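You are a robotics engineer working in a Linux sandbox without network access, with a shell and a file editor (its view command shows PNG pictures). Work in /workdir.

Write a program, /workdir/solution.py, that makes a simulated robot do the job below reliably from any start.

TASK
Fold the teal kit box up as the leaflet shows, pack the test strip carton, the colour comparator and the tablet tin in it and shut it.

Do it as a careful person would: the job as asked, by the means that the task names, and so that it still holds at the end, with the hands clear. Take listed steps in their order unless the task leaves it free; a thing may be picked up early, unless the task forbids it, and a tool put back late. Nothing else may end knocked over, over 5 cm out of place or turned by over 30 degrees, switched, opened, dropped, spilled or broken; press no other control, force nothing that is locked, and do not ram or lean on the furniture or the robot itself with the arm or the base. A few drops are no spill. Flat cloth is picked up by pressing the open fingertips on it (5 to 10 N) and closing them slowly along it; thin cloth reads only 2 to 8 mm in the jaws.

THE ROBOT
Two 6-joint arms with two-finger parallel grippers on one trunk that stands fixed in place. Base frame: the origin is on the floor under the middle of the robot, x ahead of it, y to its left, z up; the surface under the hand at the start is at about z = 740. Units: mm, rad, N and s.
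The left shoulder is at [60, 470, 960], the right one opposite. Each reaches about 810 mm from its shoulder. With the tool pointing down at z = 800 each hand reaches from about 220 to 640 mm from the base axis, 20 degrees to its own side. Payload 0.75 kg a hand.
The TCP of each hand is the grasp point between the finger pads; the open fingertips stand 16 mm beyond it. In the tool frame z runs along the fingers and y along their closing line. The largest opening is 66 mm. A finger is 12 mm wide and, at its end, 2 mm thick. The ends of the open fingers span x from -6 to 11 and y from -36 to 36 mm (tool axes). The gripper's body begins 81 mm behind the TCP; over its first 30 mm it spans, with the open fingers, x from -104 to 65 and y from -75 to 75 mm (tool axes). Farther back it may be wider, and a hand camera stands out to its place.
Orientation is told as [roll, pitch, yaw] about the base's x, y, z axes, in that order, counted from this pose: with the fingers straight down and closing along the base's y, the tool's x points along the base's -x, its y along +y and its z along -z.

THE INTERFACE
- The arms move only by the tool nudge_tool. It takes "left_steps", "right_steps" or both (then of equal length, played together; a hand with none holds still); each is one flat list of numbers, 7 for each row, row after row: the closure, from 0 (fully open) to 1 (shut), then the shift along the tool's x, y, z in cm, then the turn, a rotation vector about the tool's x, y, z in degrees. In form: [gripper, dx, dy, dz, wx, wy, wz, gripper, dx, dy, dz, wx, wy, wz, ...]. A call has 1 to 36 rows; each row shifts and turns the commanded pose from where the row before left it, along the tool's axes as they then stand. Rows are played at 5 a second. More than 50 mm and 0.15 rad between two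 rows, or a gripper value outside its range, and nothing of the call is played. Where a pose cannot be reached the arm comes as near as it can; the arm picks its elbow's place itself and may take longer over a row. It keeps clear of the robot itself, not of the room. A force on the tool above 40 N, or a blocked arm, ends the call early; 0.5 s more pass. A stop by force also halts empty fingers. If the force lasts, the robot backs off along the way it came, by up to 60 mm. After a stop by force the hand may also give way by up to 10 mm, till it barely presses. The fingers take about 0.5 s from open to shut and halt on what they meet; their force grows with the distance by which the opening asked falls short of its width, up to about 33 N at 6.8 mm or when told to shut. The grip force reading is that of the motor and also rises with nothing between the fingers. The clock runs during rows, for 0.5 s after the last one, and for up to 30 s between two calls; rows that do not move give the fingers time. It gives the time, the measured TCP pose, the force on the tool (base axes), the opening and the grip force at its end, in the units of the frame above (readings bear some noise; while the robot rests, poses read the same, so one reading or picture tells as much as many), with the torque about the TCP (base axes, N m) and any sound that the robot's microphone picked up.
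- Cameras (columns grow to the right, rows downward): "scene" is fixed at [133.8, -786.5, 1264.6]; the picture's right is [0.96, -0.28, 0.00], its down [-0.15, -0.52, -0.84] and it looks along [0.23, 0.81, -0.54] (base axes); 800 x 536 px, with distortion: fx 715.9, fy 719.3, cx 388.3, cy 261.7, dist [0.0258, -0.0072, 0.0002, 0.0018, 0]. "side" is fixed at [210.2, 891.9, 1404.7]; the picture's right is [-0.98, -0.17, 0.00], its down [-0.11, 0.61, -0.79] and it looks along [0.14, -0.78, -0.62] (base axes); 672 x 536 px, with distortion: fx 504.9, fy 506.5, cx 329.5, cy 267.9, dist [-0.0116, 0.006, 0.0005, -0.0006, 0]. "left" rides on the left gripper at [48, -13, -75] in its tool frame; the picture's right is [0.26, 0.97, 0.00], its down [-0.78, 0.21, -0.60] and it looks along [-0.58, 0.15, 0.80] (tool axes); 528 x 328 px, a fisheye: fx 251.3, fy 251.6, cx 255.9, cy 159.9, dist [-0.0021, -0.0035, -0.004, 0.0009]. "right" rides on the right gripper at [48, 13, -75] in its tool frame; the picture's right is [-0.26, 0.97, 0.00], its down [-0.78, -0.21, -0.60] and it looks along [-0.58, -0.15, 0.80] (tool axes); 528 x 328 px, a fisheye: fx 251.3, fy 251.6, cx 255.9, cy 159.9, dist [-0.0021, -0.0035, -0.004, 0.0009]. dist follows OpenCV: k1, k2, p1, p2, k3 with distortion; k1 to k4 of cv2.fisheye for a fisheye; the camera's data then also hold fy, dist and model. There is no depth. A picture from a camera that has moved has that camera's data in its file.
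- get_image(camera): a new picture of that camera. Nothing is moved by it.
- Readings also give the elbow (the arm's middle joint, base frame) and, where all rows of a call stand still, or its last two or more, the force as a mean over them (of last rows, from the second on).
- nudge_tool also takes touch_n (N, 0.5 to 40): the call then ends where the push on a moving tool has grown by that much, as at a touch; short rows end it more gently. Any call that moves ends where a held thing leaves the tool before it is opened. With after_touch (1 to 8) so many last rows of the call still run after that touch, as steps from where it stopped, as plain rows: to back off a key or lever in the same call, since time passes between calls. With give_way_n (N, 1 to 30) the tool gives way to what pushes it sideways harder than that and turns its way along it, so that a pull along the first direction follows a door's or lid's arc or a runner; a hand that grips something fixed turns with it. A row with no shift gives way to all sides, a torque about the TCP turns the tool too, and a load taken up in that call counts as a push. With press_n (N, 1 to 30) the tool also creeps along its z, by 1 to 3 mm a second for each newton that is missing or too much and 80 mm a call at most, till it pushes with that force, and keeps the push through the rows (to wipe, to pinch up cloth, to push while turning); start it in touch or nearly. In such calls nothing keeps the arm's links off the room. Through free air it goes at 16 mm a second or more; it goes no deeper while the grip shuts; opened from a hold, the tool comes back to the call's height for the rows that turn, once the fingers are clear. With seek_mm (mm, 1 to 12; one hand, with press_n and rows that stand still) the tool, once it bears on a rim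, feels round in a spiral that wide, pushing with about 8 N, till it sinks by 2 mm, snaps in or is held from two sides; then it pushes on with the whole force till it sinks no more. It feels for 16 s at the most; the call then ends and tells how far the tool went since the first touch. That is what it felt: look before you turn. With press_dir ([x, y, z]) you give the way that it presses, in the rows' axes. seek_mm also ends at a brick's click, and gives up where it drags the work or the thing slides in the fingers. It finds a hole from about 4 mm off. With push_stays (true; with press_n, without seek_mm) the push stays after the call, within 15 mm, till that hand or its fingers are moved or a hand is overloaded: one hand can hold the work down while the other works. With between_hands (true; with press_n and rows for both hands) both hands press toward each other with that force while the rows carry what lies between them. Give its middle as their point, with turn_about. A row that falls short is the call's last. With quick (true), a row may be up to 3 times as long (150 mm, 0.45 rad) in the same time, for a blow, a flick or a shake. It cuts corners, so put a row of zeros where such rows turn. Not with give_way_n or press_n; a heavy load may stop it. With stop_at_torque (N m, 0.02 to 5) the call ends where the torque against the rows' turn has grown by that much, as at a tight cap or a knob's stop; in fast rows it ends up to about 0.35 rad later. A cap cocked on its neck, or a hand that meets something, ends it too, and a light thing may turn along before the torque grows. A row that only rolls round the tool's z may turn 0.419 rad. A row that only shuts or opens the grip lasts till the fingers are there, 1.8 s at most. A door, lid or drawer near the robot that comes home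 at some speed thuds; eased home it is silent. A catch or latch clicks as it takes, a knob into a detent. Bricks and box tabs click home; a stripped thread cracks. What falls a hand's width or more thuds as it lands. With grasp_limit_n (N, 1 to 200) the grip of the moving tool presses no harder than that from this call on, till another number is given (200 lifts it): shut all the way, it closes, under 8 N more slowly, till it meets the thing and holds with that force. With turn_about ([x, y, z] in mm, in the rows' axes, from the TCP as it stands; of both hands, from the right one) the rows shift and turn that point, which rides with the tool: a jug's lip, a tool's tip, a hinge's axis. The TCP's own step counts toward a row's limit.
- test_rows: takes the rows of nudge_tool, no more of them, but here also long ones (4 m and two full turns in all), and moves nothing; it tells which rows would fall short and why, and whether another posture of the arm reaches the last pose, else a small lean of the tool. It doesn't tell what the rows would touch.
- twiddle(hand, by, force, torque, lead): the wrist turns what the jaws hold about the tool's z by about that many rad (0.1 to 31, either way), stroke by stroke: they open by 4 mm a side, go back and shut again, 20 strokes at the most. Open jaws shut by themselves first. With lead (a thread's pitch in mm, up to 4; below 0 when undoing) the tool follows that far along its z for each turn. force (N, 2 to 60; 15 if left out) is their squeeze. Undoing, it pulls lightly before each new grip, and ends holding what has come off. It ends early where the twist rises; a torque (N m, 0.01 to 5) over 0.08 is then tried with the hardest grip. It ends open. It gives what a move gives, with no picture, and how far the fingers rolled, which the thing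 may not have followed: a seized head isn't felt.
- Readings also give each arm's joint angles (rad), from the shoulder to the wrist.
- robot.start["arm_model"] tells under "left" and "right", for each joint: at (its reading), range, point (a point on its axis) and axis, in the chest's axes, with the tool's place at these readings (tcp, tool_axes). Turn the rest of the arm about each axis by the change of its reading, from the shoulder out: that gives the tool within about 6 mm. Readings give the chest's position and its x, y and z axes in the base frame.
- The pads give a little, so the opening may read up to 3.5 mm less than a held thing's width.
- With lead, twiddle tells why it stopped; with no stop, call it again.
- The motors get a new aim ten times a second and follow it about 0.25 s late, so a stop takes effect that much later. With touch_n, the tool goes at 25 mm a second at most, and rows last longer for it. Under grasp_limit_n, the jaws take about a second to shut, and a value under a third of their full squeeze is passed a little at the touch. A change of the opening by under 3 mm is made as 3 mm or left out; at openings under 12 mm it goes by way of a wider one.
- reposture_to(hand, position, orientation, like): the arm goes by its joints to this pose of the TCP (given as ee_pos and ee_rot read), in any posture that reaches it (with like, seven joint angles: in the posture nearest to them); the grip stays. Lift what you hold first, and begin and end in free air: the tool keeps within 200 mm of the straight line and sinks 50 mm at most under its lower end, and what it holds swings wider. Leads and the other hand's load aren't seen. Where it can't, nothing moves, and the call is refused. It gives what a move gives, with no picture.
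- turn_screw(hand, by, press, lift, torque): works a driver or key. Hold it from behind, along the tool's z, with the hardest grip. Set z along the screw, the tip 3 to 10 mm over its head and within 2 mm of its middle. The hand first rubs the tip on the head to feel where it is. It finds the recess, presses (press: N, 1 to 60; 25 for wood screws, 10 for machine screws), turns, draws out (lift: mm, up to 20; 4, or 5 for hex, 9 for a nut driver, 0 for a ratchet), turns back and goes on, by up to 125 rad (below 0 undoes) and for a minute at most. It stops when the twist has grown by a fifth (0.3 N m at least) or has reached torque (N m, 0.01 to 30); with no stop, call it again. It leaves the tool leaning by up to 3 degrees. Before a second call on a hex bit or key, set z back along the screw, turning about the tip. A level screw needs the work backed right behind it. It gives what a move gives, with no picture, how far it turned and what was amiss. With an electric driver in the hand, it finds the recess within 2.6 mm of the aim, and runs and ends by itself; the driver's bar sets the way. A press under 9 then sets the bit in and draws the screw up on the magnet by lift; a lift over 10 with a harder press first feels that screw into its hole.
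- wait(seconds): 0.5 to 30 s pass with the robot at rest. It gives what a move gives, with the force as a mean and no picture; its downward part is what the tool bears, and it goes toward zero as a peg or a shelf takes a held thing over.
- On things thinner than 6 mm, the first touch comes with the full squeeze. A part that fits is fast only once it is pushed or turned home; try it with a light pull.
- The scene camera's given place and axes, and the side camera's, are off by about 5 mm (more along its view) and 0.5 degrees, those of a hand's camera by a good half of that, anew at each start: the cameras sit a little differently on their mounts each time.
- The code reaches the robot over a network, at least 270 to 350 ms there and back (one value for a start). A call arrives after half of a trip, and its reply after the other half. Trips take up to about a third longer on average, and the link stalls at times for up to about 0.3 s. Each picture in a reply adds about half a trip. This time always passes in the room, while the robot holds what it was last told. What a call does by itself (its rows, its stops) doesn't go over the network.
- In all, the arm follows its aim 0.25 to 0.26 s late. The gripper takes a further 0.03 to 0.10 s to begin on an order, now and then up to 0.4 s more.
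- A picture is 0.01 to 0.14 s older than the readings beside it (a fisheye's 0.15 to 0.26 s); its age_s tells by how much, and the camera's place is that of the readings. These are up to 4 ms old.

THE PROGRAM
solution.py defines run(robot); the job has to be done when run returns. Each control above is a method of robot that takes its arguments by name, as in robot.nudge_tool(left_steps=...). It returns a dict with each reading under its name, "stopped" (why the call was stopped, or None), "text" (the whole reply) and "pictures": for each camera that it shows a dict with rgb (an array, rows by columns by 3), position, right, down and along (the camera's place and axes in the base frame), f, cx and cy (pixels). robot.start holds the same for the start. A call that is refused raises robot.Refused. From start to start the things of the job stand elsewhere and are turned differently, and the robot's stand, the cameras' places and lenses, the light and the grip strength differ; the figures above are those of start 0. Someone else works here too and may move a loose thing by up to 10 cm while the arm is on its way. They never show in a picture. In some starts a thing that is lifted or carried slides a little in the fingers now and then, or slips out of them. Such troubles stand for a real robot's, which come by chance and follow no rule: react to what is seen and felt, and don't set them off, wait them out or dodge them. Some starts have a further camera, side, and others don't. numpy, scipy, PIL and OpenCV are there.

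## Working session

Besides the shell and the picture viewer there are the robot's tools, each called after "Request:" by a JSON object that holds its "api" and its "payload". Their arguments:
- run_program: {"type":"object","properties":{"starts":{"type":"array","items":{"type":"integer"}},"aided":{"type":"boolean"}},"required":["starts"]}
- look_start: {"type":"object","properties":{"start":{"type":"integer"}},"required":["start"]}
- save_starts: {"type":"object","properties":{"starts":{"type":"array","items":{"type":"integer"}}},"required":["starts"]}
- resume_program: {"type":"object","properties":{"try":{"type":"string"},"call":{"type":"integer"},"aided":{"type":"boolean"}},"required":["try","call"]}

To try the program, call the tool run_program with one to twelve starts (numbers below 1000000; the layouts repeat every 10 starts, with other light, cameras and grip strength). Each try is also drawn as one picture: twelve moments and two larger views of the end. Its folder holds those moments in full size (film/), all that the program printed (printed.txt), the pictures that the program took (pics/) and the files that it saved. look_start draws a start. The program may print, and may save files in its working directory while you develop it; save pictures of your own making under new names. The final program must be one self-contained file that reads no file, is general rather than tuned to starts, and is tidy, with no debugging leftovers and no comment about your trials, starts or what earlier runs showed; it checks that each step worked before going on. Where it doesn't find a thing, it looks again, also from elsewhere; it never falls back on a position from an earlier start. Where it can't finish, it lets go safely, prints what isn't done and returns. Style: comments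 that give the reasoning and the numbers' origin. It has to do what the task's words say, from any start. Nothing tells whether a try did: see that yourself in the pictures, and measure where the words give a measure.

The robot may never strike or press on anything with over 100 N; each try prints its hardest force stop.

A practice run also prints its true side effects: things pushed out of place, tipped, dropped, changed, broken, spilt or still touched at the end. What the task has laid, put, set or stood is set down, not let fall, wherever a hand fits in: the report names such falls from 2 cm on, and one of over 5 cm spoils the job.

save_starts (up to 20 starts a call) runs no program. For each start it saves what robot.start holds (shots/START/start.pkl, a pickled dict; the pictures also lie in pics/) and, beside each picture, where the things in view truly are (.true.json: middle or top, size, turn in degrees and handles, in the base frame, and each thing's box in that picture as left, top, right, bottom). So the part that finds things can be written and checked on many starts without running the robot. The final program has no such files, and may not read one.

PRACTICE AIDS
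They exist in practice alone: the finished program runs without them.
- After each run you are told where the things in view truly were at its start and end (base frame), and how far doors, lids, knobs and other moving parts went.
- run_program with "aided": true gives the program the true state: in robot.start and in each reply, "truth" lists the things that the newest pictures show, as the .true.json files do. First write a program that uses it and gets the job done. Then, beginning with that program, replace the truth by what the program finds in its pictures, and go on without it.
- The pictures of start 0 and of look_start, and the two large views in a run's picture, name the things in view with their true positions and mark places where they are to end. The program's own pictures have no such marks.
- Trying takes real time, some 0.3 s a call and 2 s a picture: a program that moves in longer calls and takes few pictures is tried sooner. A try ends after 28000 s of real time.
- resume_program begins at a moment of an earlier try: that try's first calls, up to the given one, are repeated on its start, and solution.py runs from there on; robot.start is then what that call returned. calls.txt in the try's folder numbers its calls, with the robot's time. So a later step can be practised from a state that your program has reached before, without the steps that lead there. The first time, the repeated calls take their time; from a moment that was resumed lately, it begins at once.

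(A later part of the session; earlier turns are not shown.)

Request:
{"api": "run_program", "payload": {"starts": [40,41,42,43,44,45,46,47,48,49]}}

```text
start 40: the program ran to its end; ended at 1644 s after 609 calls; force stops 0; side effects: none; picture: runs/072_start40/film.png
truly, at the start (base frame, mm): teal kit box middle [334.0, 2.0, 741.0], turned -17.0 degrees; test strip carton middle [312.0, -346.0, 750.0], turned 74.0 degrees; teal kit box inside top [334.0, 4.0, 743.0], turned -17.0 degrees; colour comparator middle [425.0, 517.0, 751.0], turned 155.0 degrees; tablet tin middle [423.0, -353.0, 750.0], turned -89.0 degrees; teal kit box back wall middle [365.0, 106.0, 741.0], turned to -0.0 degrees (shut 90.0, open 0.0); teal kit box right front ear middle [424.0, -138.0, 741.0], turned to -0.0 degrees (shut 90.0, open 0.0); teal kit box inner wall middle [284.0, -158.0, 741.0], turned to -0.0 degrees (shut 90.0, open 0.0); teal kit box wall top middle [293.0, -130.0, 741.0], turned to -0.0 degrees (shut 90.0, open 0.0); teal kit box front wall middle [302.0, -101.0, 741.0], turned to -0.0 degrees (shut 90.0, open 0.0); teal kit box left back ear middle [243.0, 143.0, 741.0], turned to 0.0 degrees (shut 90.0, open 0.0); teal kit box lid middle [395.0, 204.0, 741.0], turned to 0.0 degrees (shut 90.0, open 0.0); teal kit box left side middle [211.0, 40.0, 741.0], turned to 0.0 degrees (shut 90.0, open 0.0); teal kit box right back ear middle [487.0, 68.0, 741.0], turned to 0.0 degrees (shut 90.0, open 0.0); teal kit box left lid wing middle [284.0, 242.0, 741.0], turned to 0.0 degrees (shut 90.0, open 0.0); teal kit box right side middle [456.0, -35.0, 741.0], turned to 0.0 degrees (shut 90.0, open 0.0)
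truly, at the end (base frame, mm): teal kit box middle [363.0, -10.0, 741.0], turned -8.0 degrees; test strip carton middle [393.0, -39.0, 753.0], turned -7.0 degrees; teal kit box inside top [363.0, -8.0, 743.0], turned -8.0 degrees; colour comparator middle [406.0, 18.0, 754.0], turned 173.0 degrees; tablet tin middle [311.0, 0.0, 753.0], turned -88.0 degrees; teal kit box wall top middle [352.0, -87.0, 794.0], turned to 90.6 degrees (shut 90.0, open 0.0); teal kit box lid flap middle [353.0, -80.0, 773.0], turned to 86.4 degrees (shut 90.0, open 0.0); teal kit box front wall middle [352.0, -91.0, 768.0], turned to 89.5 degrees (shut 90.0, open 0.0); teal kit box inner wall middle [353.0, -84.0, 768.0], turned to 89.8 degrees (shut 90.0, open 0.0); teal kit box back wall middle [373.0, 72.0, 768.0], turned to 87.6 degrees (shut 90.0, open 0.0); teal kit box right front ear middle [424.0, -97.0, 768.0], turned to 89.6 degrees (shut 90.0, open 0.0); teal kit box left back ear middle [301.0, 78.0, 768.0], turned to 89.4 degrees (shut 90.0, open 0.0); teal kit box lid middle [364.0, -2.0, 795.0], turned to 92.1 degrees (shut 90.0, open 0.0); teal kit box left front ear middle [280.0, -78.0, 768.0], turned to 89.6 degrees (shut 90.0, open 0.0); teal kit box right back ear middle [445.0, 59.0, 768.0], turned to 89.4 degrees (shut 90.0, open 0.0); teal kit box left lid wing middle [266.0, 7.0, 774.0], turned to 87.9 degrees (shut 90.0, open 0.0)
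truly, parts that move: teal kit box back wall turns from 90 (shut) to 0 (open) degrees: -0 at the start, -0.3 to 90.5 on the way, 87.6 at the end; teal kit box right front ear turns from 90 (shut) to 0 (open) degrees: -0 at the start, -0.4 to 149.2 on the way, 89.6 at the end; teal kit box inner wall turns from 90 (shut) to 0 (open) degrees: -0 at the start, -0 to 109.3 on the way, 89.8 at the end; teal kit box wall top turns from 90 (shut) to 0 (open) degrees: -0 at the start, -0 to 105.5 on the way, 90.6 at the end; teal kit box front wall turns from 90 (shut) to 0 (open) degrees: -0 at the start, -0 to 90.5 on the way, 89.5 at the end; teal kit box left back ear turns from 90 (shut) to 0 (open) degrees: 0 at the start, -2.1 to 147.2 on the way, 89.4 at the end; teal kit box lid turns from 90 (shut) to 0 (open) degrees: 0 at the start, -8.4 to 92.1 on the way, 92.1 at the end; teal kit box left side turns from 90 (shut) to 0 (open) degrees: 0 at the start, 0 to 135.5 on the way, 89.3 at the end

start 41: the program ran to its end; ended at 1814 s after 671 calls; force stops 0; side effects: none; picture: runs/072_start41/film.png
truly, at the start (base frame, mm): teal kit box middle [410.0, -64.0, 741.0], turned 30.0 degrees; test strip carton middle [358.0, -438.0, 750.0], turned 83.0 degrees; teal kit box inside top [409.0, -62.0, 743.0], turned 30.0 degrees; colour comparator middle [447.0, 292.0, 751.0], turned -91.0 degrees; tablet tin middle [485.0, -324.0, 750.0], turned 111.0 degrees; teal kit box back wall middle [355.0, 30.0, 741.0], turned to -0.0 degrees (shut 90.0, open 0.0); teal kit box lid middle [303.0, 119.0, 741.0], turned to -0.0 degrees (shut 90.0, open 0.0); teal kit box right back ear middle [466.0, 94.0, 741.0], turned to 0.0 degrees (shut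 90.0, open 0.0); teal kit box right lid wing middle [402.0, 181.0, 741.0], turned to 0.0 degrees (shut 90.0, open 0.0); teal kit box left back ear middle [245.0, -36.0, 741.0], turned to 0.0 degrees (shut 90.0, open 0.0); teal kit box left lid wing middle [200.0, 62.0, 741.0], turned to 0.0 degrees (shut 90.0, open 0.0); teal kit box lid flap middle [253.0, 204.0, 741.0], turned to 0.0 degrees (shut 90.0, open 0.0); teal kit box right side middle [520.0, 1.0, 741.0], turned to 0.0 degrees (shut 90.0, open 0.0); teal kit box left side middle [299.0, -128.0, 741.0], turned to 0.0 degrees (shut 90.0, open 0.0); teal kit box left front ear middle [354.0, -221.0, 741.0], turned to -0.0 degrees (shut 90.0, open 0.0); teal kit box front wall middle [465.0, -157.0, 741.0], turned to -0.0 degrees (shut 90.0, open 0.0)
truly, at the end (base frame, mm): teal kit box middle [373.0, 0.0, 741.0], turned -5.0 degrees; test strip carton middle [404.0, -27.0, 753.0], turned -5.0 degrees; teal kit box inside top [373.0, 2.0, 743.0], turned -5.0 degrees; colour comparator middle [414.0, 29.0, 754.0], turned -6.0 degrees; tablet tin middle [321.0, 3.0, 753.0], turned 113.0 degrees; teal kit box wall top middle [365.0, -78.0, 794.0], turned to 91.2 degrees (shut 90.0, open 0.0); teal kit box lid flap middle [366.0, -70.0, 773.0], turned to 87.2 degrees (shut 90.0, open 0.0); teal kit box back wall middle [381.0, 82.0, 768.0], turned to 87.6 degrees (shut 90.0, open 0.0); teal kit box front wall middle [365.0, -81.0, 768.0], turned to 89.5 degrees (shut 90.0, open 0.0); teal kit box inner wall middle [366.0, -75.0, 768.0], turned to 88.5 degrees (shut 90.0, open 0.0); teal kit box left back ear middle [308.0, 85.0, 768.0], turned to 89.5 degrees (shut 90.0, open 0.0); teal kit box right front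 ear middle [437.0, -85.0, 768.0], turned to 89.6 degrees (shut 90.0, open 0.0); teal kit box lid middle [374.0, 7.0, 795.0], turned to 92.0 degrees (shut 90.0, open 0.0); teal kit box left front ear middle [293.0, -71.0, 768.0], turned to 89.6 degrees (shut 90.0, open 0.0); teal kit box right back ear middle [452.0, 71.0, 768.0], turned to 89.5 degrees (shut 90.0, open 0.0); teal kit box left lid wing middle [276.0, 13.0, 775.0], turned to 88.6 degrees (shut 90.0, open 0.0)
truly, parts that move: teal kit box back wall turns from 90 (shut) to 0 (open) degrees: -0 at the start, -0.1 to 90.5 on the way, 87.6 at the end; teal kit box lid turns from 90 (shut) to 0 (open) degrees: -0 at the start, -11.6 to 92.1 on the way, 92 at the end; teal kit box right back ear turns from 90 (shut) to 0 (open) degrees: 0 at the start, -0.9 to 147.5 on the way, 89.5 at the end; teal kit box right lid wing turns from 90 (shut) to 0 (open) degrees: 0 at the start, 0 to 148.5 on the way, 88.1 at the end; teal kit box left back ear turns from 90 (shut) to 0 (open) degrees: 0 at the start, -5.8 to 145.1 on the way, 89.5 at the end; teal kit box left lid wing turns from 90 (shut) to 0 (open) degrees: 0 at the start, 0 to 149.6 on the way, 88.6 at the end; teal kit box lid flap turns from 90 (shut) to 0 (open) degrees: 0 at the start, -26.3 to 110.1 on the way, 87.2 at the end; teal kit box right side turns from 90 (shut) to 0 (open) degrees: 0 at the start, 0 to 134.6 on the way, 89.4 at the end

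start 42: the program ran to its end; ended at 1580 s after 604 calls; force stops 0; side effects: none; picture: runs/072_start42/film.png
truly, at the start (base frame, mm): teal kit box middle [346.0, -6.0, 741.0], turned 5.0 degrees; test strip carton middle [358.0, -247.0, 750.0], turned -178.0 degrees; teal kit box inside top [346.0, -4.0, 743.0], turned 5.0 degrees; colour comparator middle [433.0, 404.0, 751.0], turned 116.0 degrees; tablet tin middle [469.0, -274.0, 750.0], turned 74.0 degrees; teal kit box back wall middle [337.0, 102.0, 741.0], turned to -0.0 degrees (shut 90.0, open 0.0); teal kit box lid middle [328.0, 205.0, 741.0], turned to 0.0 degrees (shut 90.0, open 0.0); teal kit box right back ear middle [465.0, 112.0, 741.0], turned to 0.0 degrees (shut 90.0, open 0.0); teal kit box left back ear middle [209.0, 90.0, 741.0], turned to 0.0 degrees (shut 90.0, open 0.0); teal kit box right lid wing middle [445.0, 218.0, 741.0], turned to 0.0 degrees (shut 90.0, open 0.0); teal kit box left lid wing middle [211.0, 198.0, 741.0], turned to 0.0 degrees (shut 90.0, open 0.0); teal kit box right side middle [474.0, 5.0, 741.0], turned to 0.0 degrees (shut 90.0, open 0.0); teal kit box left side middle [218.0, -17.0, 741.0], turned to 0.0 degrees (shut 90.0, open 0.0); teal kit box lid flap middle [320.0, 303.0, 741.0], turned to 0.0 degrees (shut 90.0, open 0.0); teal kit box inner wall middle [360.0, -173.0, 741.0], turned to -0.0 degrees (shut 90.0, open 0.0); teal kit box wall top middle [358.0, -144.0, 741.0], turned to -0.0 degrees (shut 90.0, open 0.0)
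truly, at the end (base frame, mm): teal kit box middle [367.0, -1.0, 741.0], turned -5.0 degrees; test strip carton middle [403.0, -32.0, 753.0], turned 175.0 degrees; teal kit box inside top [367.0, 1.0, 743.0], turned -5.0 degrees; colour comparator middle [400.0, 30.0, 754.0], turned 174.0 degrees; tablet tin middle [315.0, 5.0, 753.0], turned 76.0 degrees; teal kit box wall top middle [359.0, -79.0, 794.0], turned to 91.2 degrees (shut 90.0, open 0.0); teal kit box lid flap middle [360.0, -71.0, 773.0], turned to 87.0 degrees (shut 90.0, open 0.0); teal kit box back wall middle [374.0, 81.0, 768.0], turned to 87.6 degrees (shut 90.0, open 0.0); teal kit box front wall middle [359.0, -83.0, 768.0], turned to 89.5 degrees (shut 90.0, open 0.0); teal kit box inner wall middle [360.0, -76.0, 768.0], turned to 88.5 degrees (shut 90.0, open 0.0); teal kit box right front ear middle [432.0, -86.0, 768.0], turned to 89.6 degrees (shut 90.0, open 0.0); teal kit box left back ear middle [302.0, 84.0, 768.0], turned to 89.4 degrees (shut 90.0, open 0.0); teal kit box lid middle [367.0, 6.0, 795.0], turned to 92.1 degrees (shut 90.0, open 0.0); teal kit box right back ear middle [446.0, 70.0, 768.0], turned to 89.4 degrees (shut 90.0, open 0.0); teal kit box left front ear middle [287.0, -73.0, 768.0], turned to 89.6 degrees (shut 90.0, open 0.0); teal kit box left lid wing middle [270.0, 12.0, 774.0], turned to 88.4 degrees (shut 90.0, open 0.0)
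truly, parts that move: teal kit box back wall turns from 90 (shut) to 0 (open) degrees: -0 at the start, -0.6 to 90.5 on the way, 87.6 at the end; teal kit box lid turns from 90 (shut) to 0 (open) degrees: 0 at the start, -7.2 to 92.1 on the way, 92.1 at the end; teal kit box right back ear turns from 90 (shut) to 0 (open) degrees: 0 at the start, -0.3 to 149.7 on the way, 89.4 at the end; teal kit box left back ear turns from 90 (shut) to 0 (open) degrees: 0 at the start, -2.2 to 147.5 on the way, 89.4 at the end; teal kit box right lid wing turns from 90 (shut) to 0 (open) degrees: 0 at the start, 0 to 146.5 on the way, 87.9 at the end; teal kit box left lid wing turns from 90 (shut) to 0 (open) degrees: 0 at the start, 0 to 149.6 on the way, 88.4 at the end; teal kit box right side turns from 90 (shut) to 0 (open) degrees: 0 at the start, 0 to 134.3 on the way, 89.3 at the end; teal kit box left side turns from 90 (shut) to 0 (open) degrees: 0 at the start, 0 to 135.5 on the way, 89.3 at the end

start 43: the program ran to its end; ended at 1743 s after 668 calls; force stops 0; side effects: none; picture: runs/072_start43/film.png
truly, at the start (base frame, mm): teal kit box middle [451.0, 79.0, 741.0], turned 11.0 degrees; test strip carton middle [594.0, -320.0, 750.0], turned -121.0 degrees; teal kit box inside top [451.0, 81.0, 743.0], turned 11.0 degrees; colour comparator middle [417.0, 489.0, 751.0], turned -21.0 degrees; tablet tin middle [535.0, -222.0, 750.0], turned -105.0 degrees; teal kit box left front ear middle [347.0, -52.0, 741.0], turned to -0.0 degrees (shut 90.0, open 0.0); teal kit box left back ear middle [305.0, 159.0, 741.0], turned to 0.0 degrees (shut 90.0, open 0.0); teal kit box left lid wing middle [294.0, 266.0, 741.0], turned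 to 0.0 degrees (shut 90.0, open 0.0); teal kit box back wall middle [430.0, 185.0, 741.0], turned to -0.0 degrees (shut 90.0, open 0.0); teal kit box inner wall middle [484.0, -85.0, 741.0], turned to -0.0 degrees (shut 90.0, open 0.0); teal kit box lid middle [410.0, 286.0, 741.0], turned to 0.0 degrees (shut 90.0, open 0.0); teal kit box wall top middle [479.0, -56.0, 741.0], turned to -0.0 degrees (shut 90.0, open 0.0); teal kit box front wall middle [473.0, -27.0, 741.0], turned to -0.0 degrees (shut 90.0, open 0.0); teal kit box left side middle [326.0, 54.0, 741.0], turned to 0.0 degrees (shut 90.0, open 0.0); teal kit box lid flap middle [390.0, 383.0, 741.0], turned to 0.0 degrees (shut 90.0, open 0.0); teal kit box right lid wing middle [524.0, 313.0, 741.0], turned to 0.0 degrees (shut 90.0, open 0.0)
truly, at the end (base frame, mm): teal kit box middle [366.0, -4.0, 741.0], turned -6.0 degrees; test strip carton middle [399.0, -35.0, 753.0], turned 174.0 degrees; teal kit box inside top [366.0, -2.0, 743.0], turned -6.0 degrees; colour comparator middle [404.0, 24.0, 754.0], turned -6.0 degrees; tablet tin middle [312.0, 1.0, 753.0], turned -104.0 degrees; teal kit box wall top middle [358.0, -82.0, 795.0], turned to 87.0 degrees (shut 90.0, open 0.0); teal kit box front wall middle [357.0, -85.0, 768.0], turned to 89.5 degrees (shut 90.0, open 0.0); teal kit box lid flap middle [358.0, -74.0, 772.0], turned to 86.0 degrees (shut 90.0, open 0.0); teal kit box inner wall middle [358.0, -79.0, 769.0], turned to 93.4 degrees (shut 90.0, open 0.0); teal kit box back wall middle [375.0, 78.0, 768.0], turned to 87.7 degrees (shut 90.0, open 0.0); teal kit box right front ear middle [430.0, -89.0, 768.0], turned to 89.6 degrees (shut 90.0, open 0.0); teal kit box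 left back ear middle [302.0, 82.0, 768.0], turned to 89.6 degrees (shut 90.0, open 0.0); teal kit box left front ear middle [286.0, -74.0, 768.0], turned to 89.6 degrees (shut 90.0, open 0.0); teal kit box lid middle [367.0, 3.0, 794.0], turned to 92.5 degrees (shut 90.0, open 0.0); teal kit box right back ear middle [446.0, 66.0, 768.0], turned to 89.6 degrees (shut 90.0, open 0.0); teal kit box right lid wing middle [464.0, -10.0, 774.0], turned to 88.0 degrees (shut 90.0, open 0.0)
truly, parts that move: teal kit box left front ear turns from 90 (shut) to 0 (open) degrees: -0 at the start, -1.2 to 148.7 on the way, 89.6 at the end; teal kit box left back ear turns from 90 (shut) to 0 (open) degrees: 0 at the start, -0.7 to 144.8 on the way, 89.6 at the end; teal kit box left lid wing turns from 90 (shut) to 0 (open) degrees: 0 at the start, 0 to 147.1 on the way, 88 at the end; teal kit box back wall turns from 90 (shut) to 0 (open) degrees: -0 at the start, -0 to 90.5 on the way, 87.7 at the end; teal kit box inner wall turns from 90 (shut) to 0 (open) degrees: -0 at the start, -0 to 109.7 on the way, 93.4 at the end; teal kit box lid turns from 90 (shut) to 0 (open) degrees: 0 at the start, -7 to 92.5 on the way, 92.5 at the end; teal kit box wall top turns from 90 (shut) to 0 (open) degrees: -0 at the start, -0 to 97.3 on the way, 87 at the end; teal kit box front wall turns from 90 (shut) to 0 (open) degrees: -0 at the start, -0.1 to 90.3 on the way, 89.5 at the end

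start 44: the program ran to its end; ended at 1763 s after 692 calls; force stops 0; side effects: none; picture: runs/072_start44/film.png
truly, at the start (base frame, mm): teal kit box middle [376.0, -27.0, 741.0], turned -6.0 degrees; test strip carton middle [318.0, -272.0, 750.0], turned -11.0 degrees; teal kit box inside top [376.0, -26.0, 743.0], turned -6.0 degrees; colour comparator middle [326.0, 389.0, 751.0], turned 124.0 degrees; tablet tin middle [527.0, -296.0, 750.0], turned 23.0 degrees; teal kit box inner wall middle [359.0, -194.0, 741.0], turned to -0.0 degrees (shut 90.0, open 0.0); teal kit box wall top middle [362.0, -165.0, 741.0], turned to -0.0 degrees (shut 90.0, open 0.0); teal kit box front wall middle [365.0, -135.0, 741.0], turned to -0.0 degrees (shut 90.0, open 0.0); teal kit box back wall middle [387.0, 80.0, 741.0], turned to -0.0 degrees (shut 90.0, open 0.0); teal kit box left back ear middle [259.0, 92.0, 741.0], turned to 0.0 degrees (shut 90.0, open 0.0); teal kit box lid middle [397.0, 183.0, 741.0], turned to 0.0 degrees (shut 90.0, open 0.0); teal kit box left lid wing middle [280.0, 198.0, 741.0], turned to 0.0 degrees (shut 90.0, open 0.0); teal kit box right front ear middle [493.0, -147.0, 741.0], turned to -0.0 degrees (shut 90.0, open 0.0); teal kit box left front ear middle [238.0, -122.0, 741.0], turned to -0.0 degrees (shut 90.0, open 0.0); teal kit box left side middle [248.0, -15.0, 741.0], turned to 0.0 degrees (shut 90.0, open 0.0); teal kit box lid flap middle [407.0, 281.0, 741.0], turned to 0.0 degrees (shut 90.0, open 0.0)
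truly, at the end (base frame, mm): teal kit box middle [367.0, -5.0, 741.0], turned -6.0 degrees; test strip carton middle [397.0, -34.0, 753.0], turned -5.0 degrees; teal kit box inside top [367.0, -4.0, 743.0], turned -6.0 degrees; colour comparator middle [407.0, 25.0, 754.0], turned 174.0 degrees; tablet tin middle [315.0, 1.0, 753.0], turned 19.0 degrees; teal kit box wall top middle [360.0, -84.0, 795.0], turned to 89.5 degrees (shut 90.0, open 0.0); teal kit box front wall middle [359.0, -87.0, 768.0], turned to 89.5 degrees (shut 90.0, open 0.0); teal kit box inner wall middle [360.0, -80.0, 769.0], turned to 89.9 degrees (shut 90.0, open 0.0); teal kit box back wall middle [375.0, 77.0, 768.0], turned to 87.7 degrees (shut 90.0, open 0.0); teal kit box lid flap middle [360.0, -75.0, 767.0], turned to 85.3 degrees (shut 90.0, open 0.0); teal kit box right front ear middle [432.0, -91.0, 768.0], turned to 89.6 degrees (shut 90.0, open 0.0); teal kit box left back ear middle [303.0, 80.0, 768.0], turned to 89.5 degrees (shut 90.0, open 0.0); teal kit box left front ear middle [288.0, -76.0, 768.0], turned to 89.6 degrees (shut 90.0, open 0.0); teal kit box lid middle [368.0, 2.0, 792.0], turned to 94.3 degrees (shut 90.0, open 0.0); teal kit box right back ear middle [447.0, 65.0, 768.0], turned to 89.5 degrees (shut 90.0, open 0.0); teal kit box right lid wing middle [465.0, -11.0, 771.0], turned to 88.0 degrees (shut 90.0, open 0.0)
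truly, parts that move: teal kit box inner wall turns from 90 (shut) to 0 (open) degrees: -0 at the start, -0 to 109.3 on the way, 89.9 at the end; teal kit box wall top turns from 90 (shut) to 0 (open) degrees: -0 at the start, -0 to 106.6 on the way, 89.5 at the end; teal kit box front wall turns from 90 (shut) to 0 (open) degrees: -0 at the start, -0.1 to 90.5 on the way, 89.5 at the end; teal kit box back wall turns from 90 (shut) to 0 (open) degrees: -0 at the start, -0.2 to 90.5 on the way, 87.7 at the end; teal kit box left back ear turns from 90 (shut) to 0 (open) degrees: 0 at the start, -2.6 to 146.3 on the way, 89.5 at the end; teal kit box lid turns from 90 (shut) to 0 (open) degrees: 0 at the start, -9.1 to 94.3 on the way, 94.3 at the end; teal kit box left lid wing turns from 90 (shut) to 0 (open) degrees: 0 at the start, 0 to 146.8 on the way, 88 at the end; teal kit box right front ear turns from 90 (shut) to 0 (open) degrees: -0 at the start, -0.6 to 148.6 on the way, 89.6 at the end

start 45: the program ran to its end; ended at 1587 s after 590 calls; force stops 0; side effects: none; picture: runs/072_start45/film.png
truly, at the start (base frame, mm): teal kit box middle [428.0, 2.0, 741.0], turned 22.0 degrees; test strip carton middle [418.0, -370.0, 750.0], turned 155.0 degrees; teal kit box inside top [428.0, 4.0, 743.0], turned 22.0 degrees; colour comparator middle [411.0, 429.0, 751.0], turned 11.0 degrees; tablet tin middle [570.0, -250.0, 750.0], turned 2.0 degrees; teal kit box back wall middle [387.0, 102.0, 741.0], turned to -0.0 degrees (shut 90.0, open 0.0); teal kit box left back ear middle [269.0, 53.0, 741.0], turned to 0.0 degrees (shut 90.0, open 0.0); teal kit box lid middle [348.0, 197.0, 741.0], turned to -0.0 degrees (shut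 90.0, open 0.0); teal kit box left lid wing middle [238.0, 156.0, 741.0], turned to 0.0 degrees (shut 90.0, open 0.0); teal kit box left side middle [310.0, -47.0, 741.0], turned to 0.0 degrees (shut 90.0, open 0.0); teal kit box left front ear middle [351.0, -146.0, 741.0], turned to -0.0 degrees (shut 90.0, open 0.0); teal kit box right back ear middle [506.0, 150.0, 741.0], turned to 0.0 degrees (shut 90.0, open 0.0); teal kit box inner wall middle [492.0, -153.0, 741.0], turned to -0.0 degrees (shut 90.0, open 0.0); teal kit box wall top middle [481.0, -126.0, 741.0], turned to -0.0 degrees (shut 90.0, open 0.0); teal kit box right lid wing middle [456.0, 245.0, 741.0], turned to 0.0 degrees (shut 90.0, open 0.0); teal kit box front wall middle [470.0, -98.0, 741.0], turned to -0.0 degrees (shut 90.0, open 0.0)
truly, at the end (base frame, mm): teal kit box middle [367.0, -3.0, 741.0], turned -5.0 degrees; test strip carton middle [397.0, -33.0, 753.0], turned 175.0 degrees; teal kit box inside top [367.0, -1.0, 743.0], turned -5.0 degrees; colour comparator middle [408.0, 26.0, 754.0], turned -6.0 degrees; tablet tin middle [313.0, 0.0, 753.0], turned 3.0 degrees; teal kit box wall top middle [360.0, -81.0, 795.0], turned to 89.0 degrees (shut 90.0, open 0.0); teal kit box lid flap middle [360.0, -74.0, 773.0], turned to 86.5 degrees (shut 90.0, open 0.0); teal kit box back wall middle [374.0, 79.0, 768.0], turned to 87.6 degrees (shut 90.0, open 0.0); teal kit box front wall middle [359.0, -85.0, 768.0], turned to 89.5 degrees (shut 90.0, open 0.0); teal kit box inner wall middle [360.0, -78.0, 769.0], turned to 91.4 degrees (shut 90.0, open 0.0); teal kit box left back ear middle [302.0, 82.0, 768.0], turned to 89.5 degrees (shut 90.0, open 0.0); teal kit box right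 front ear middle [432.0, -88.0, 768.0], turned to 89.6 degrees (shut 90.0, open 0.0); teal kit box lid middle [367.0, 4.0, 795.0], turned to 92.0 degrees (shut 90.0, open 0.0); teal kit box left front ear middle [288.0, -75.0, 768.0], turned to 89.6 degrees (shut 90.0, open 0.0); teal kit box right back ear middle [446.0, 68.0, 768.0], turned to 89.4 degrees (shut 90.0, open 0.0); teal kit box left lid wing middle [270.0, 9.0, 775.0], turned to 88.7 degrees (shut 90.0, open 0.0)
truly, parts that move: teal kit box back wall turns from 90 (shut) to 0 (open) degrees: -0 at the start, -0.2 to 90.5 on the way, 87.6 at the end; teal kit box left back ear turns from 90 (shut) to 0 (open) degrees: 0 at the start, -0.7 to 148.5 on the way, 89.5 at the end; teal kit box lid turns from 90 (shut) to 0 (open) degrees: -0 at the start, -7.1 to 92 on the way, 92 at the end; teal kit box left lid wing turns from 90 (shut) to 0 (open) degrees: 0 at the start, 0 to 150.2 on the way, 88.7 at the end; teal kit box left side turns from 90 (shut) to 0 (open) degrees: 0 at the start, 0 to 134.5 on the way, 89.3 at the end; teal kit box left front ear turns from 90 (shut) to 0 (open) degrees: -0 at the start, -0.7 to 146.7 on the way, 89.6 at the end; teal kit box right back ear turns from 90 (shut) to 0 (open) degrees: 0 at the start, -0.7 to 148.3 on the way, 89.4 at the end; teal kit box inner wall turns from 90 (shut) to 0 (open) degrees: -0 at the start, -0 to 109.5 on the way, 91.4 at the end

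start 46: the program ran to its end; ended at 1675 s after 648 calls; force stops 0; side effects: none; picture: runs/072_start46/film.png
truly, at the start (base frame, mm): teal kit box middle [410.0, 38.0, 741.0], turned 9.0 degrees; test strip carton middle [412.0, -226.0, 750.0], turned -16.0 degrees; teal kit box inside top [409.0, 40.0, 743.0], turned 9.0 degrees; colour comparator middle [421.0, 496.0, 751.0], turned -142.0 degrees; tablet tin middle [292.0, -171.0, 750.0], turned -179.0 degrees; teal kit box lid middle [377.0, 247.0, 741.0], turned to 0.0 degrees (shut 90.0, open 0.0); teal kit box back wall middle [393.0, 145.0, 741.0], turned to -0.0 degrees (shut 90.0, open 0.0); teal kit box left lid wing middle [261.0, 232.0, 741.0], turned to 0.0 degrees (shut 90.0, open 0.0); teal kit box left back ear middle [267.0, 125.0, 741.0], turned to 0.0 degrees (shut 90.0, open 0.0); teal kit box right lid wing middle [493.0, 268.0, 741.0], turned to 0.0 degrees (shut 90.0, open 0.0); teal kit box lid flap middle [362.0, 344.0, 741.0], turned to 0.0 degrees (shut 90.0, open 0.0); teal kit box right back ear middle [520.0, 164.0, 741.0], turned to 0.0 degrees (shut 90.0, open 0.0); teal kit box left front ear middle [300.0, -88.0, 741.0], turned to -0.0 degrees (shut 90.0, open 0.0); teal kit box wall top middle [431.0, -98.0, 741.0], turned to -0.0 degrees (shut 90.0, open 0.0); teal kit box inner wall middle [435.0, -127.0, 741.0], turned to -0.0 degrees (shut 90.0, open 0.0); teal kit box front wall middle [426.0, -69.0, 741.0], turned to -0.0 degrees (shut 90.0, open 0.0)
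truly, at the end (base frame, mm): teal kit box middle [369.0, -8.0, 741.0], turned -7.0 degrees; test strip carton middle [400.0, -39.0, 753.0], turned -6.0 degrees; teal kit box inside top [370.0, -7.0, 743.0], turned -7.0 degrees; colour comparator middle [408.0, 16.0, 754.0], turned 173.0 degrees; tablet tin middle [318.0, -3.0, 753.0], turned -177.0 degrees; teal kit box wall top middle [360.0, -86.0, 795.0], turned to 87.8 degrees (shut 90.0, open 0.0); teal kit box lid flap middle [361.0, -78.0, 773.0], turned to 87.5 degrees (shut 90.0, open 0.0); teal kit box back wall middle [379.0, 74.0, 768.0], turned to 87.6 degrees (shut 90.0, open 0.0); teal kit box front wall middle [360.0, -90.0, 768.0], turned to 89.5 degrees (shut 90.0, open 0.0); teal kit box inner wall middle [361.0, -83.0, 769.0], turned to 91.5 degrees (shut 90.0, open 0.0); teal kit box left back ear middle [307.0, 78.0, 768.0], turned to 89.4 degrees (shut 90.0, open 0.0); teal kit box right front ear middle [432.0, -95.0, 768.0], turned to 89.6 degrees (shut 90.0, open 0.0); teal kit box lid middle [370.0, -1.0, 795.0], turned to 92.0 degrees (shut 90.0, open 0.0); teal kit box right back ear middle [451.0, 61.0, 768.0], turned to 89.4 degrees (shut 90.0, open 0.0); teal kit box left front ear middle [288.0, -78.0, 768.0], turned to 89.6 degrees (shut 90.0, open 0.0); teal kit box left lid wing middle [273.0, 7.0, 775.0], turned to 87.9 degrees (shut 90.0, open 0.0)
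truly, parts that move: teal kit box lid turns from 90 (shut) to 0 (open) degrees: 0 at the start, -7.5 to 92 on the way, 92 at the end; teal kit box back wall turns from 90 (shut) to 0 (open) degrees: -0 at the start, -0 to 90.5 on the way, 87.6 at the end; teal kit box left lid wing turns from 90 (shut) to 0 (open) degrees: 0 at the start, 0 to 147 on the way, 87.9 at the end; teal kit box left back ear turns from 90 (shut) to 0 (open) degrees: 0 at the start, -1.8 to 146.7 on the way, 89.4 at the end; teal kit box right lid wing turns from 90 (shut) to 0 (open) degrees: 0 at the start, 0 to 147.9 on the way, 87.9 at the end; teal kit box lid flap turns from 90 (shut) to 0 (open) degrees: 0 at the start, -23.7 to 114.9 on the way, 87.5 at the end; teal kit box right back ear turns from 90 (shut) to 0 (open) degrees: 0 at the start, -0.7 to 148.5 on the way, 89.4 at the end; teal kit box left front ear turns from 90 (shut) to 0 (open) degrees: -0 at the start, -1.8 to 146.6 on the way, 89.6 at the end

start 47: the program ran to its end; ended at 1645 s after 601 calls; force stops 0; side effects: none; picture: runs/072_start47/film.png
truly, at the start (base frame, mm): teal kit box middle [390.0, -102.0, 741.0], turned -8.0 degrees; test strip carton middle [604.0, -270.0, 750.0], turned 143.0 degrees; teal kit box inside top [390.0, -100.0, 743.0], turned -8.0 degrees; colour comparator middle [507.0, 349.0, 751.0], turned -95.0 degrees; tablet tin middle [379.0, -441.0, 750.0], turned -24.0 degrees; teal kit box inner wall middle [366.0, -268.0, 741.0], turned to -0.0 degrees (shut 90.0, open 0.0); teal kit box wall top middle [370.0, -239.0, 741.0], turned to -0.0 degrees (shut 90.0, open 0.0); teal kit box right front ear middle [501.0, -227.0, 741.0], turned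 to -0.0 degrees (shut 90.0, open 0.0); teal kit box front wall middle [374.0, -209.0, 741.0], turned to -0.0 degrees (shut 90.0, open 0.0); teal kit box left back ear middle [278.0, 23.0, 741.0], turned to 0.0 degrees (shut 90.0, open 0.0); teal kit box left lid wing middle [304.0, 127.0, 741.0], turned to 0.0 degrees (shut 90.0, open 0.0); teal kit box back wall middle [405.0, 5.0, 741.0], turned to -0.0 degrees (shut 90.0, open 0.0); teal kit box lid middle [420.0, 107.0, 741.0], turned to 0.0 degrees (shut 90.0, open 0.0); teal kit box left side middle [263.0, -84.0, 741.0], turned to 0.0 degrees (shut 90.0, open 0.0); teal kit box right side middle [516.0, -120.0, 741.0], turned to 0.0 degrees (shut 90.0, open 0.0); teal kit box left front ear middle [248.0, -190.0, 741.0], turned to -0.0 degrees (shut 90.0, open 0.0)
truly, at the end (base frame, mm): teal kit box middle [357.0, -6.0, 741.0], turned -7.0 degrees; test strip carton middle [387.0, -35.0, 753.0], turned 172.0 degrees; teal kit box inside top [358.0, -5.0, 743.0], turned -7.0 degrees; colour comparator middle [395.0, 19.0, 754.0], turned -7.0 degrees; tablet tin middle [305.0, 0.0, 753.0], turned -22.0 degrees; teal kit box wall top middle [347.0, -84.0, 795.0], turned to 90.5 degrees (shut 90.0, open 0.0); teal kit box front wall middle [347.0, -88.0, 768.0], turned to 89.5 degrees (shut 90.0, open 0.0); teal kit box lid flap middle [348.0, -77.0, 771.0], turned to 85.6 degrees (shut 90.0, open 0.0); teal kit box inner wall middle [348.0, -81.0, 768.0], turned to 90.0 degrees (shut 90.0, open 0.0); teal kit box back wall middle [368.0, 76.0, 768.0], turned to 87.6 degrees (shut 90.0, open 0.0); teal kit box right front ear middle [419.0, -94.0, 768.0], turned to 89.6 degrees (shut 90.0, open 0.0); teal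 kit box left back ear middle [296.0, 81.0, 768.0], turned to 89.5 degrees (shut 90.0, open 0.0); teal kit box lid middle [358.0, 1.0, 794.0], turned to 92.8 degrees (shut 90.0, open 0.0); teal kit box left front ear middle [275.0, -75.0, 768.0], turned to 89.6 degrees (shut 90.0, open 0.0); teal kit box right back ear middle [440.0, 62.0, 768.0], turned to 89.5 degrees (shut 90.0, open 0.0); teal kit box right lid wing middle [455.0, -15.0, 773.0], turned to 88.0 degrees (shut 90.0, open 0.0)
truly, parts that move: teal kit box inner wall turns from 90 (shut) to 0 (open) degrees: -0 at the start, -0 to 109.8 on the way, 90 at the end; teal kit box wall top turns from 90 (shut) to 0 (open) degrees: -0 at the start, -0 to 106.6 on the way, 90.5 at the end; teal kit box right front ear turns from 90 (shut) to 0 (open) degrees: -0 at the start, -1 to 150 on the way, 89.6 at the end; teal kit box front wall turns from 90 (shut) to 0 (open) degrees: -0 at the start, -0.1 to 90.1 on the way, 89.5 at the end; teal kit box left back ear turns from 90 (shut) to 0 (open) degrees: 0 at the start, -1.4 to 145.4 on the way, 89.5 at the end; teal kit box left lid wing turns from 90 (shut) to 0 (open) degrees: 0 at the start, 0 to 148.3 on the way, 88 at the end; teal kit box back wall turns from 90 (shut) to 0 (open) degrees: -0 at the start, -0.4 to 90.5 on the way, 87.6 at the end; teal kit box lid turns from 90 (shut) to 0 (open) degrees: 0 at the start, -6 to 92.8 on the way, 92.8 at the end

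start 48: the program ran to its end; ended at 1817 s after 656 calls; force stops 0; side effects: none; picture: runs/072_start48/film.png
truly, at the start (base frame, mm): teal kit box middle [429.0, -91.0, 741.0], turned -1.0 degrees; test strip carton middle [409.0, -470.0, 750.0], turned -64.0 degrees; teal kit box inside top [429.0, -89.0, 743.0], turned -1.0 degrees; colour comparator middle [606.0, 281.0, 751.0], turned 107.0 degrees; tablet tin middle [365.0, -339.0, 750.0], turned 180.0 degrees; teal kit box left back ear middle [304.0, 20.0, 741.0], turned to 0.0 degrees (shut 90.0, open 0.0); teal kit box left lid wing middle [317.0, 126.0, 741.0], turned to 0.0 degrees (shut 90.0, open 0.0); teal kit box back wall middle [432.0, 18.0, 741.0], turned to -0.0 degrees (shut 90.0, open 0.0); teal kit box lid middle [434.0, 121.0, 741.0], turned to 0.0 degrees (shut 90.0, open 0.0); teal kit box inner wall middle [426.0, -258.0, 741.0], turned to -0.0 degrees (shut 90.0, open 0.0); teal kit box wall top middle [426.0, -229.0, 741.0], turned to -0.0 degrees (shut 90.0, open 0.0); teal kit box left front ear middle [299.0, -195.0, 741.0], turned to -0.0 degrees (shut 90.0, open 0.0); teal kit box front wall middle [427.0, -199.0, 741.0], turned to -0.0 degrees (shut 90.0, open 0.0); teal kit box left side middle [301.0, -88.0, 741.0], turned to 0.0 degrees (shut 90.0, open 0.0); teal kit box lid flap middle [436.0, 219.0, 741.0], turned to 0.0 degrees (shut 90.0, open 0.0); teal kit box right lid wing middle [552.0, 121.0, 741.0], turned to 0.0 degrees (shut 90.0, open 0.0)
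truly, at the end (base frame, mm): teal kit box middle [367.0, -2.0, 741.0], turned -7.0 degrees; test strip carton middle [399.0, -32.0, 753.0], turned -7.0 degrees; teal kit box inside top [367.0, 0.0, 743.0], turned -7.0 degrees; colour comparator middle [403.0, 27.0, 754.0], turned 174.0 degrees; tablet tin middle [316.0, 4.0, 753.0], turned -179.0 degrees; teal kit box wall top middle [358.0, -80.0, 795.0], turned to 86.4 degrees (shut 90.0, open 0.0); teal kit box front wall middle [358.0, -83.0, 768.0], turned to 89.5 degrees (shut 90.0, open 0.0); teal kit box back wall middle [376.0, 80.0, 768.0], turned to 87.7 degrees (shut 90.0, open 0.0); teal kit box inner wall middle [358.0, -76.0, 769.0], turned to 92.9 degrees (shut 90.0, open 0.0); teal kit box lid flap middle [359.0, -72.0, 767.0], turned to 85.3 degrees (shut 90.0, open 0.0); teal kit box right front ear middle [430.0, -88.0, 768.0], turned to 89.6 degrees (shut 90.0, open 0.0); teal kit box left back ear middle [304.0, 84.0, 768.0], turned to 89.5 degrees (shut 90.0, open 0.0); teal kit box lid middle [368.0, 5.0, 792.0], turned to 94.4 degrees (shut 90.0, open 0.0); teal kit box left front ear middle [286.0, -72.0, 768.0], turned to 89.6 degrees (shut 90.0, open 0.0); teal kit box right back ear middle [448.0, 68.0, 768.0], turned to 89.5 degrees (shut 90.0, open 0.0); teal kit box left lid wing middle [270.0, 14.0, 771.0], turned to 88.1 degrees (shut 90.0, open 0.0)
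truly, parts that move: teal kit box left back ear turns from 90 (shut) to 0 (open) degrees: 0 at the start, -3.7 to 144.2 on the way, 89.5 at the end; teal kit box left lid wing turns from 90 (shut) to 0 (open) degrees: 0 at the start, -0.4 to 148.3 on the way, 88.1 at the end; teal kit box back wall turns from 90 (shut) to 0 (open) degrees: -0 at the start, -0.6 to 90.5 on the way, 87.7 at the end; teal kit box lid turns from 90 (shut) to 0 (open) degrees: 0 at the start, -8.8 to 94.8 on the way, 94.4 at the end; teal kit box inner wall turns from 90 (shut) to 0 (open) degrees: -0 at the start, -0.6 to 109.5 on the way, 92.9 at the end; teal kit box wall top turns from 90 (shut) to 0 (open) degrees: -0 at the start, -2.8 to 93.5 on the way, 86.4 at the end; teal kit box left front ear turns from 90 (shut) to 0 (open) degrees: -0 at the start, -3.7 to 146.4 on the way, 89.6 at the end; teal kit box front wall turns from 90 (shut) to 0 (open) degrees: -0 at the start, -0.1 to 90.9 on the way, 89.5 at the end
Not done: could not shut the lid.

start 49: the program ran to its end; ended at 1532 s after 578 calls; force stops 0; side effects: none; picture: runs/072_start49/film.png
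truly, at the start (base frame, mm): teal kit box middle [438.0, -37.0, 741.0], turned -8.0 degrees; test strip carton middle [481.0, -373.0, 750.0], turned 58.0 degrees; teal kit box inside top [439.0, -35.0, 743.0], turned -8.0 degrees; colour comparator middle [329.0, 403.0, 751.0], turned -85.0 degrees; tablet tin middle [360.0, -394.0, 750.0], turned -110.0 degrees; teal kit box left back ear middle [326.0, 86.0, 741.0], turned to 0.0 degrees (shut 90.0, open 0.0); teal kit box left lid wing middle [350.0, 191.0, 741.0], turned to 0.0 degrees (shut 90.0, open 0.0); teal kit box back wall middle [453.0, 70.0, 741.0], turned to -0.0 degrees (shut 90.0, open 0.0); teal kit box inner wall middle [417.0, -203.0, 741.0], turned to -0.0 degrees (shut 90.0, open 0.0); teal kit box left side middle [311.0, -20.0, 741.0], turned to 0.0 degrees (shut 90.0, open 0.0); teal kit box wall top middle [420.0, -174.0, 741.0], turned to -0.0 degrees (shut 90.0, open 0.0); teal kit box lid middle [466.0, 172.0, 741.0], turned to 0.0 degrees (shut 90.0, open 0.0); teal kit box front wall middle [424.0, -145.0, 741.0], turned to -0.0 degrees (shut 90.0, open 0.0); teal kit box left front ear middle [297.0, -127.0, 741.0], turned to -0.0 degrees (shut 90.0, open 0.0); teal kit box lid flap middle [479.0, 270.0, 741.0], turned to 0.0 degrees (shut 90.0, open 0.0); teal kit box right front ear middle [551.0, -161.0, 741.0], turned to -0.0 degrees (shut 90.0, open 0.0)
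truly, at the end (base frame, mm): teal kit box middle [366.0, -4.0, 741.0], turned -5.0 degrees; test strip carton middle [399.0, -34.0, 753.0], turned -5.0 degrees; teal kit box inside top [366.0, -3.0, 743.0], turned -5.0 degrees; colour comparator middle [403.0, 27.0, 754.0], turned -5.0 degrees; tablet tin middle [314.0, 0.0, 753.0], turned -109.0 degrees; teal kit box wall top middle [359.0, -83.0, 794.0], turned to 90.7 degrees (shut 90.0, open 0.0); teal kit box lid flap middle [360.0, -75.0, 773.0], turned to 86.3 degrees (shut 90.0, open 0.0); teal kit box front wall middle [359.0, -86.0, 768.0], turned to 89.5 degrees (shut 90.0, open 0.0); teal kit box inner wall middle [359.0, -79.0, 768.0], turned to 89.8 degrees (shut 90.0, open 0.0); teal kit box back wall middle [373.0, 78.0, 768.0], turned to 87.6 degrees (shut 90.0, open 0.0); teal kit box left back ear middle [300.0, 80.0, 768.0], turned to 89.4 degrees (shut 90.0, open 0.0); teal kit box left front ear middle [287.0, -76.0, 768.0], turned to 89.6 degrees (shut 90.0, open 0.0); teal kit box lid middle [366.0, 3.0, 795.0], turned to 92.2 degrees (shut 90.0, open 0.0); teal kit box right back ear middle [445.0, 67.0, 768.0], turned to 89.4 degrees (shut 90.0, open 0.0); teal kit box right lid wing middle [463.0, -9.0, 774.0], turned to 88.0 degrees (shut 90.0, open 0.0); teal kit box left lid wing middle [269.0, 8.0, 774.0], turned to 88.3 degrees (shut 90.0, open 0.0)
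truly, parts that move: teal kit box left back ear turns from 90 (shut) to 0 (open) degrees: 0 at the start, -2.9 to 146.3 on the way, 89.4 at the end; teal kit box left lid wing turns from 90 (shut) to 0 (open) degrees: 0 at the start, 0 to 149 on the way, 88.3 at the end; teal kit box back wall turns from 90 (shut) to 0 (open) degrees: -0 at the start, -0.4 to 90.5 on the way, 87.6 at the end; teal kit box inner wall turns from 90 (shut) to 0 (open) degrees: -0 at the start, -0 to 109.8 on the way, 89.8 at the end; teal kit box left side turns from 90 (shut) to 0 (open) degrees: 0 at the start, -0.1 to 136 on the way, 89.3 at the end; teal kit box wall top turns from 90 (shut) to 0 (open) degrees: -0 at the start, -0 to 104 on the way, 90.7 at the end; teal kit box lid turns from 90 (shut) to 0 (open) degrees: 0 at the start, -8.1 to 92.2 on the way, 92.2 at the end; teal kit box front wall turns from 90 (shut) to 0 (open) degrees: -0 at the start, -0.1 to 90.5 on the way, 89.5 at the end
```

```bash
cd /workdir; ls runs/072_start48; cat runs/072_start48/printed.txt; tail -16 solution.py; md5sum solution.py runs/072_start48/*.py; tail -75 runs/072_start48/calls.txt | cut -c1-150
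```

```text
calls.txt
film
film.png
pics
printed.txt
solution.py
Not done: could not shut the lid.

        tucked = {'near wing': 88, 'far wing': 88, 'flap': 88}
        self.step('shut the lid', lambda: lowered() > 175 and self.box.angles['flap'] > 45,
                  lambda: self.shut_lid() if lowered() < 160 else self.press_lid(),
                  *({'back wall': wall, 'lid': lid} | tucked for wall, lid in ((90, 90), (42, 20), (54, 54))), before=prepare)


def run(robot):
    job = Job(robot)
    try:
        for stage in (job.calibrate, job.clear_table, job.fold_sides, job.fold_ears, job.fold_front, job.fold_lid,
                      job.pack_items, job.shut):
            stage()
    except (Setback, Unfinished, robot.Refused) as trouble:
        job.let_go()
        print(f'Not done: {trouble}.')
dfee48135e011442421b3ba595afdb54  solution.py
dfee48135e011442421b3ba595afdb54  runs/072_start48/solution.py
582 1589.1 s nudge_tool
583 1590.6 s nudge_tool
584 1591.8 s nudge_tool
585 1594.6 s nudge_tool
586 1596.8 s nudge_tool
587 1599.8 s nudge_tool
588 1608.7 s wait
589 1610.7 s nudge_tool
590 1613.9 s nudge_tool
591 1621.0 s nudge_tool
592 1621.3 s get_image
593 1621.8 s get_image
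594 1624.2 s nudge_tool
595 1624.6 s get_image
596 1625.1 s get_image
597 1625.6 s get_image
598 1637.4 s nudge_tool
599 1637.7 s get_image
600 1639.5 s nudge_tool
601 1643.4 s nudge_tool
602 1650.4 s nudge_tool
603 1650.8 s get_image
604 1651.3 s get_image
605 1653.7 s nudge_tool
606 1654.0 s get_image
607 1654.5 s get_image
608 1655.0 s get_image
609 1661.7 s nudge_tool
610 1664.7 s nudge_tool
611 1667.7 s nudge_tool
612 1676.5 s wait
613 1679.8 s nudge_tool
614 1686.8 s nudge_tool
615 1687.1 s get_image
616 1687.7 s get_image
617 1690.1 s nudge_tool
618 1690.4 s get_image
619 1690.9 s get_image
620 1691.4 s get_image
621 1703.7 s nudge_tool
622 1706.7 s nudge_tool
623 1709.7 s nudge_tool
624 1718.5 s wait
625 1721.8 s nudge_tool
626 1728.8 s nudge_tool
627 1729.2 s get_image
628 1729.7 s get_image
629 1732.1 s nudge_tool
630 1732.5 s get_image
631 1733.0 s get_image
632 1733.5 s get_image
633 1745.0 s nudge_tool
634 1748.0 s nudge_tool
635 1751.0 s nudge_tool
636 1759.9 s wait
637 1763.2 s nudge_tool
638 1770.2 s nudge_tool
639 1770.5 s get_image
640 1771.0 s get_image
641 1773.5 s nudge_tool
642 1773.8 s get_image
643 1774.3 s get_image
644 1774.8 s get_image
645 1787.1 s nudge_tool
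646 1790.2 s nudge_tool
647 1793.2 s nudge_tool
648 1802.0 s wait
649 1805.3 s nudge_tool
650 1812.3 s nudge_tool
651 1812.7 s get_image
652 1813.2 s get_image
653 1815.6 s nudge_tool
654 1815.9 s get_image
655 1816.4 s get_image
656 1816.9 s get_image
```

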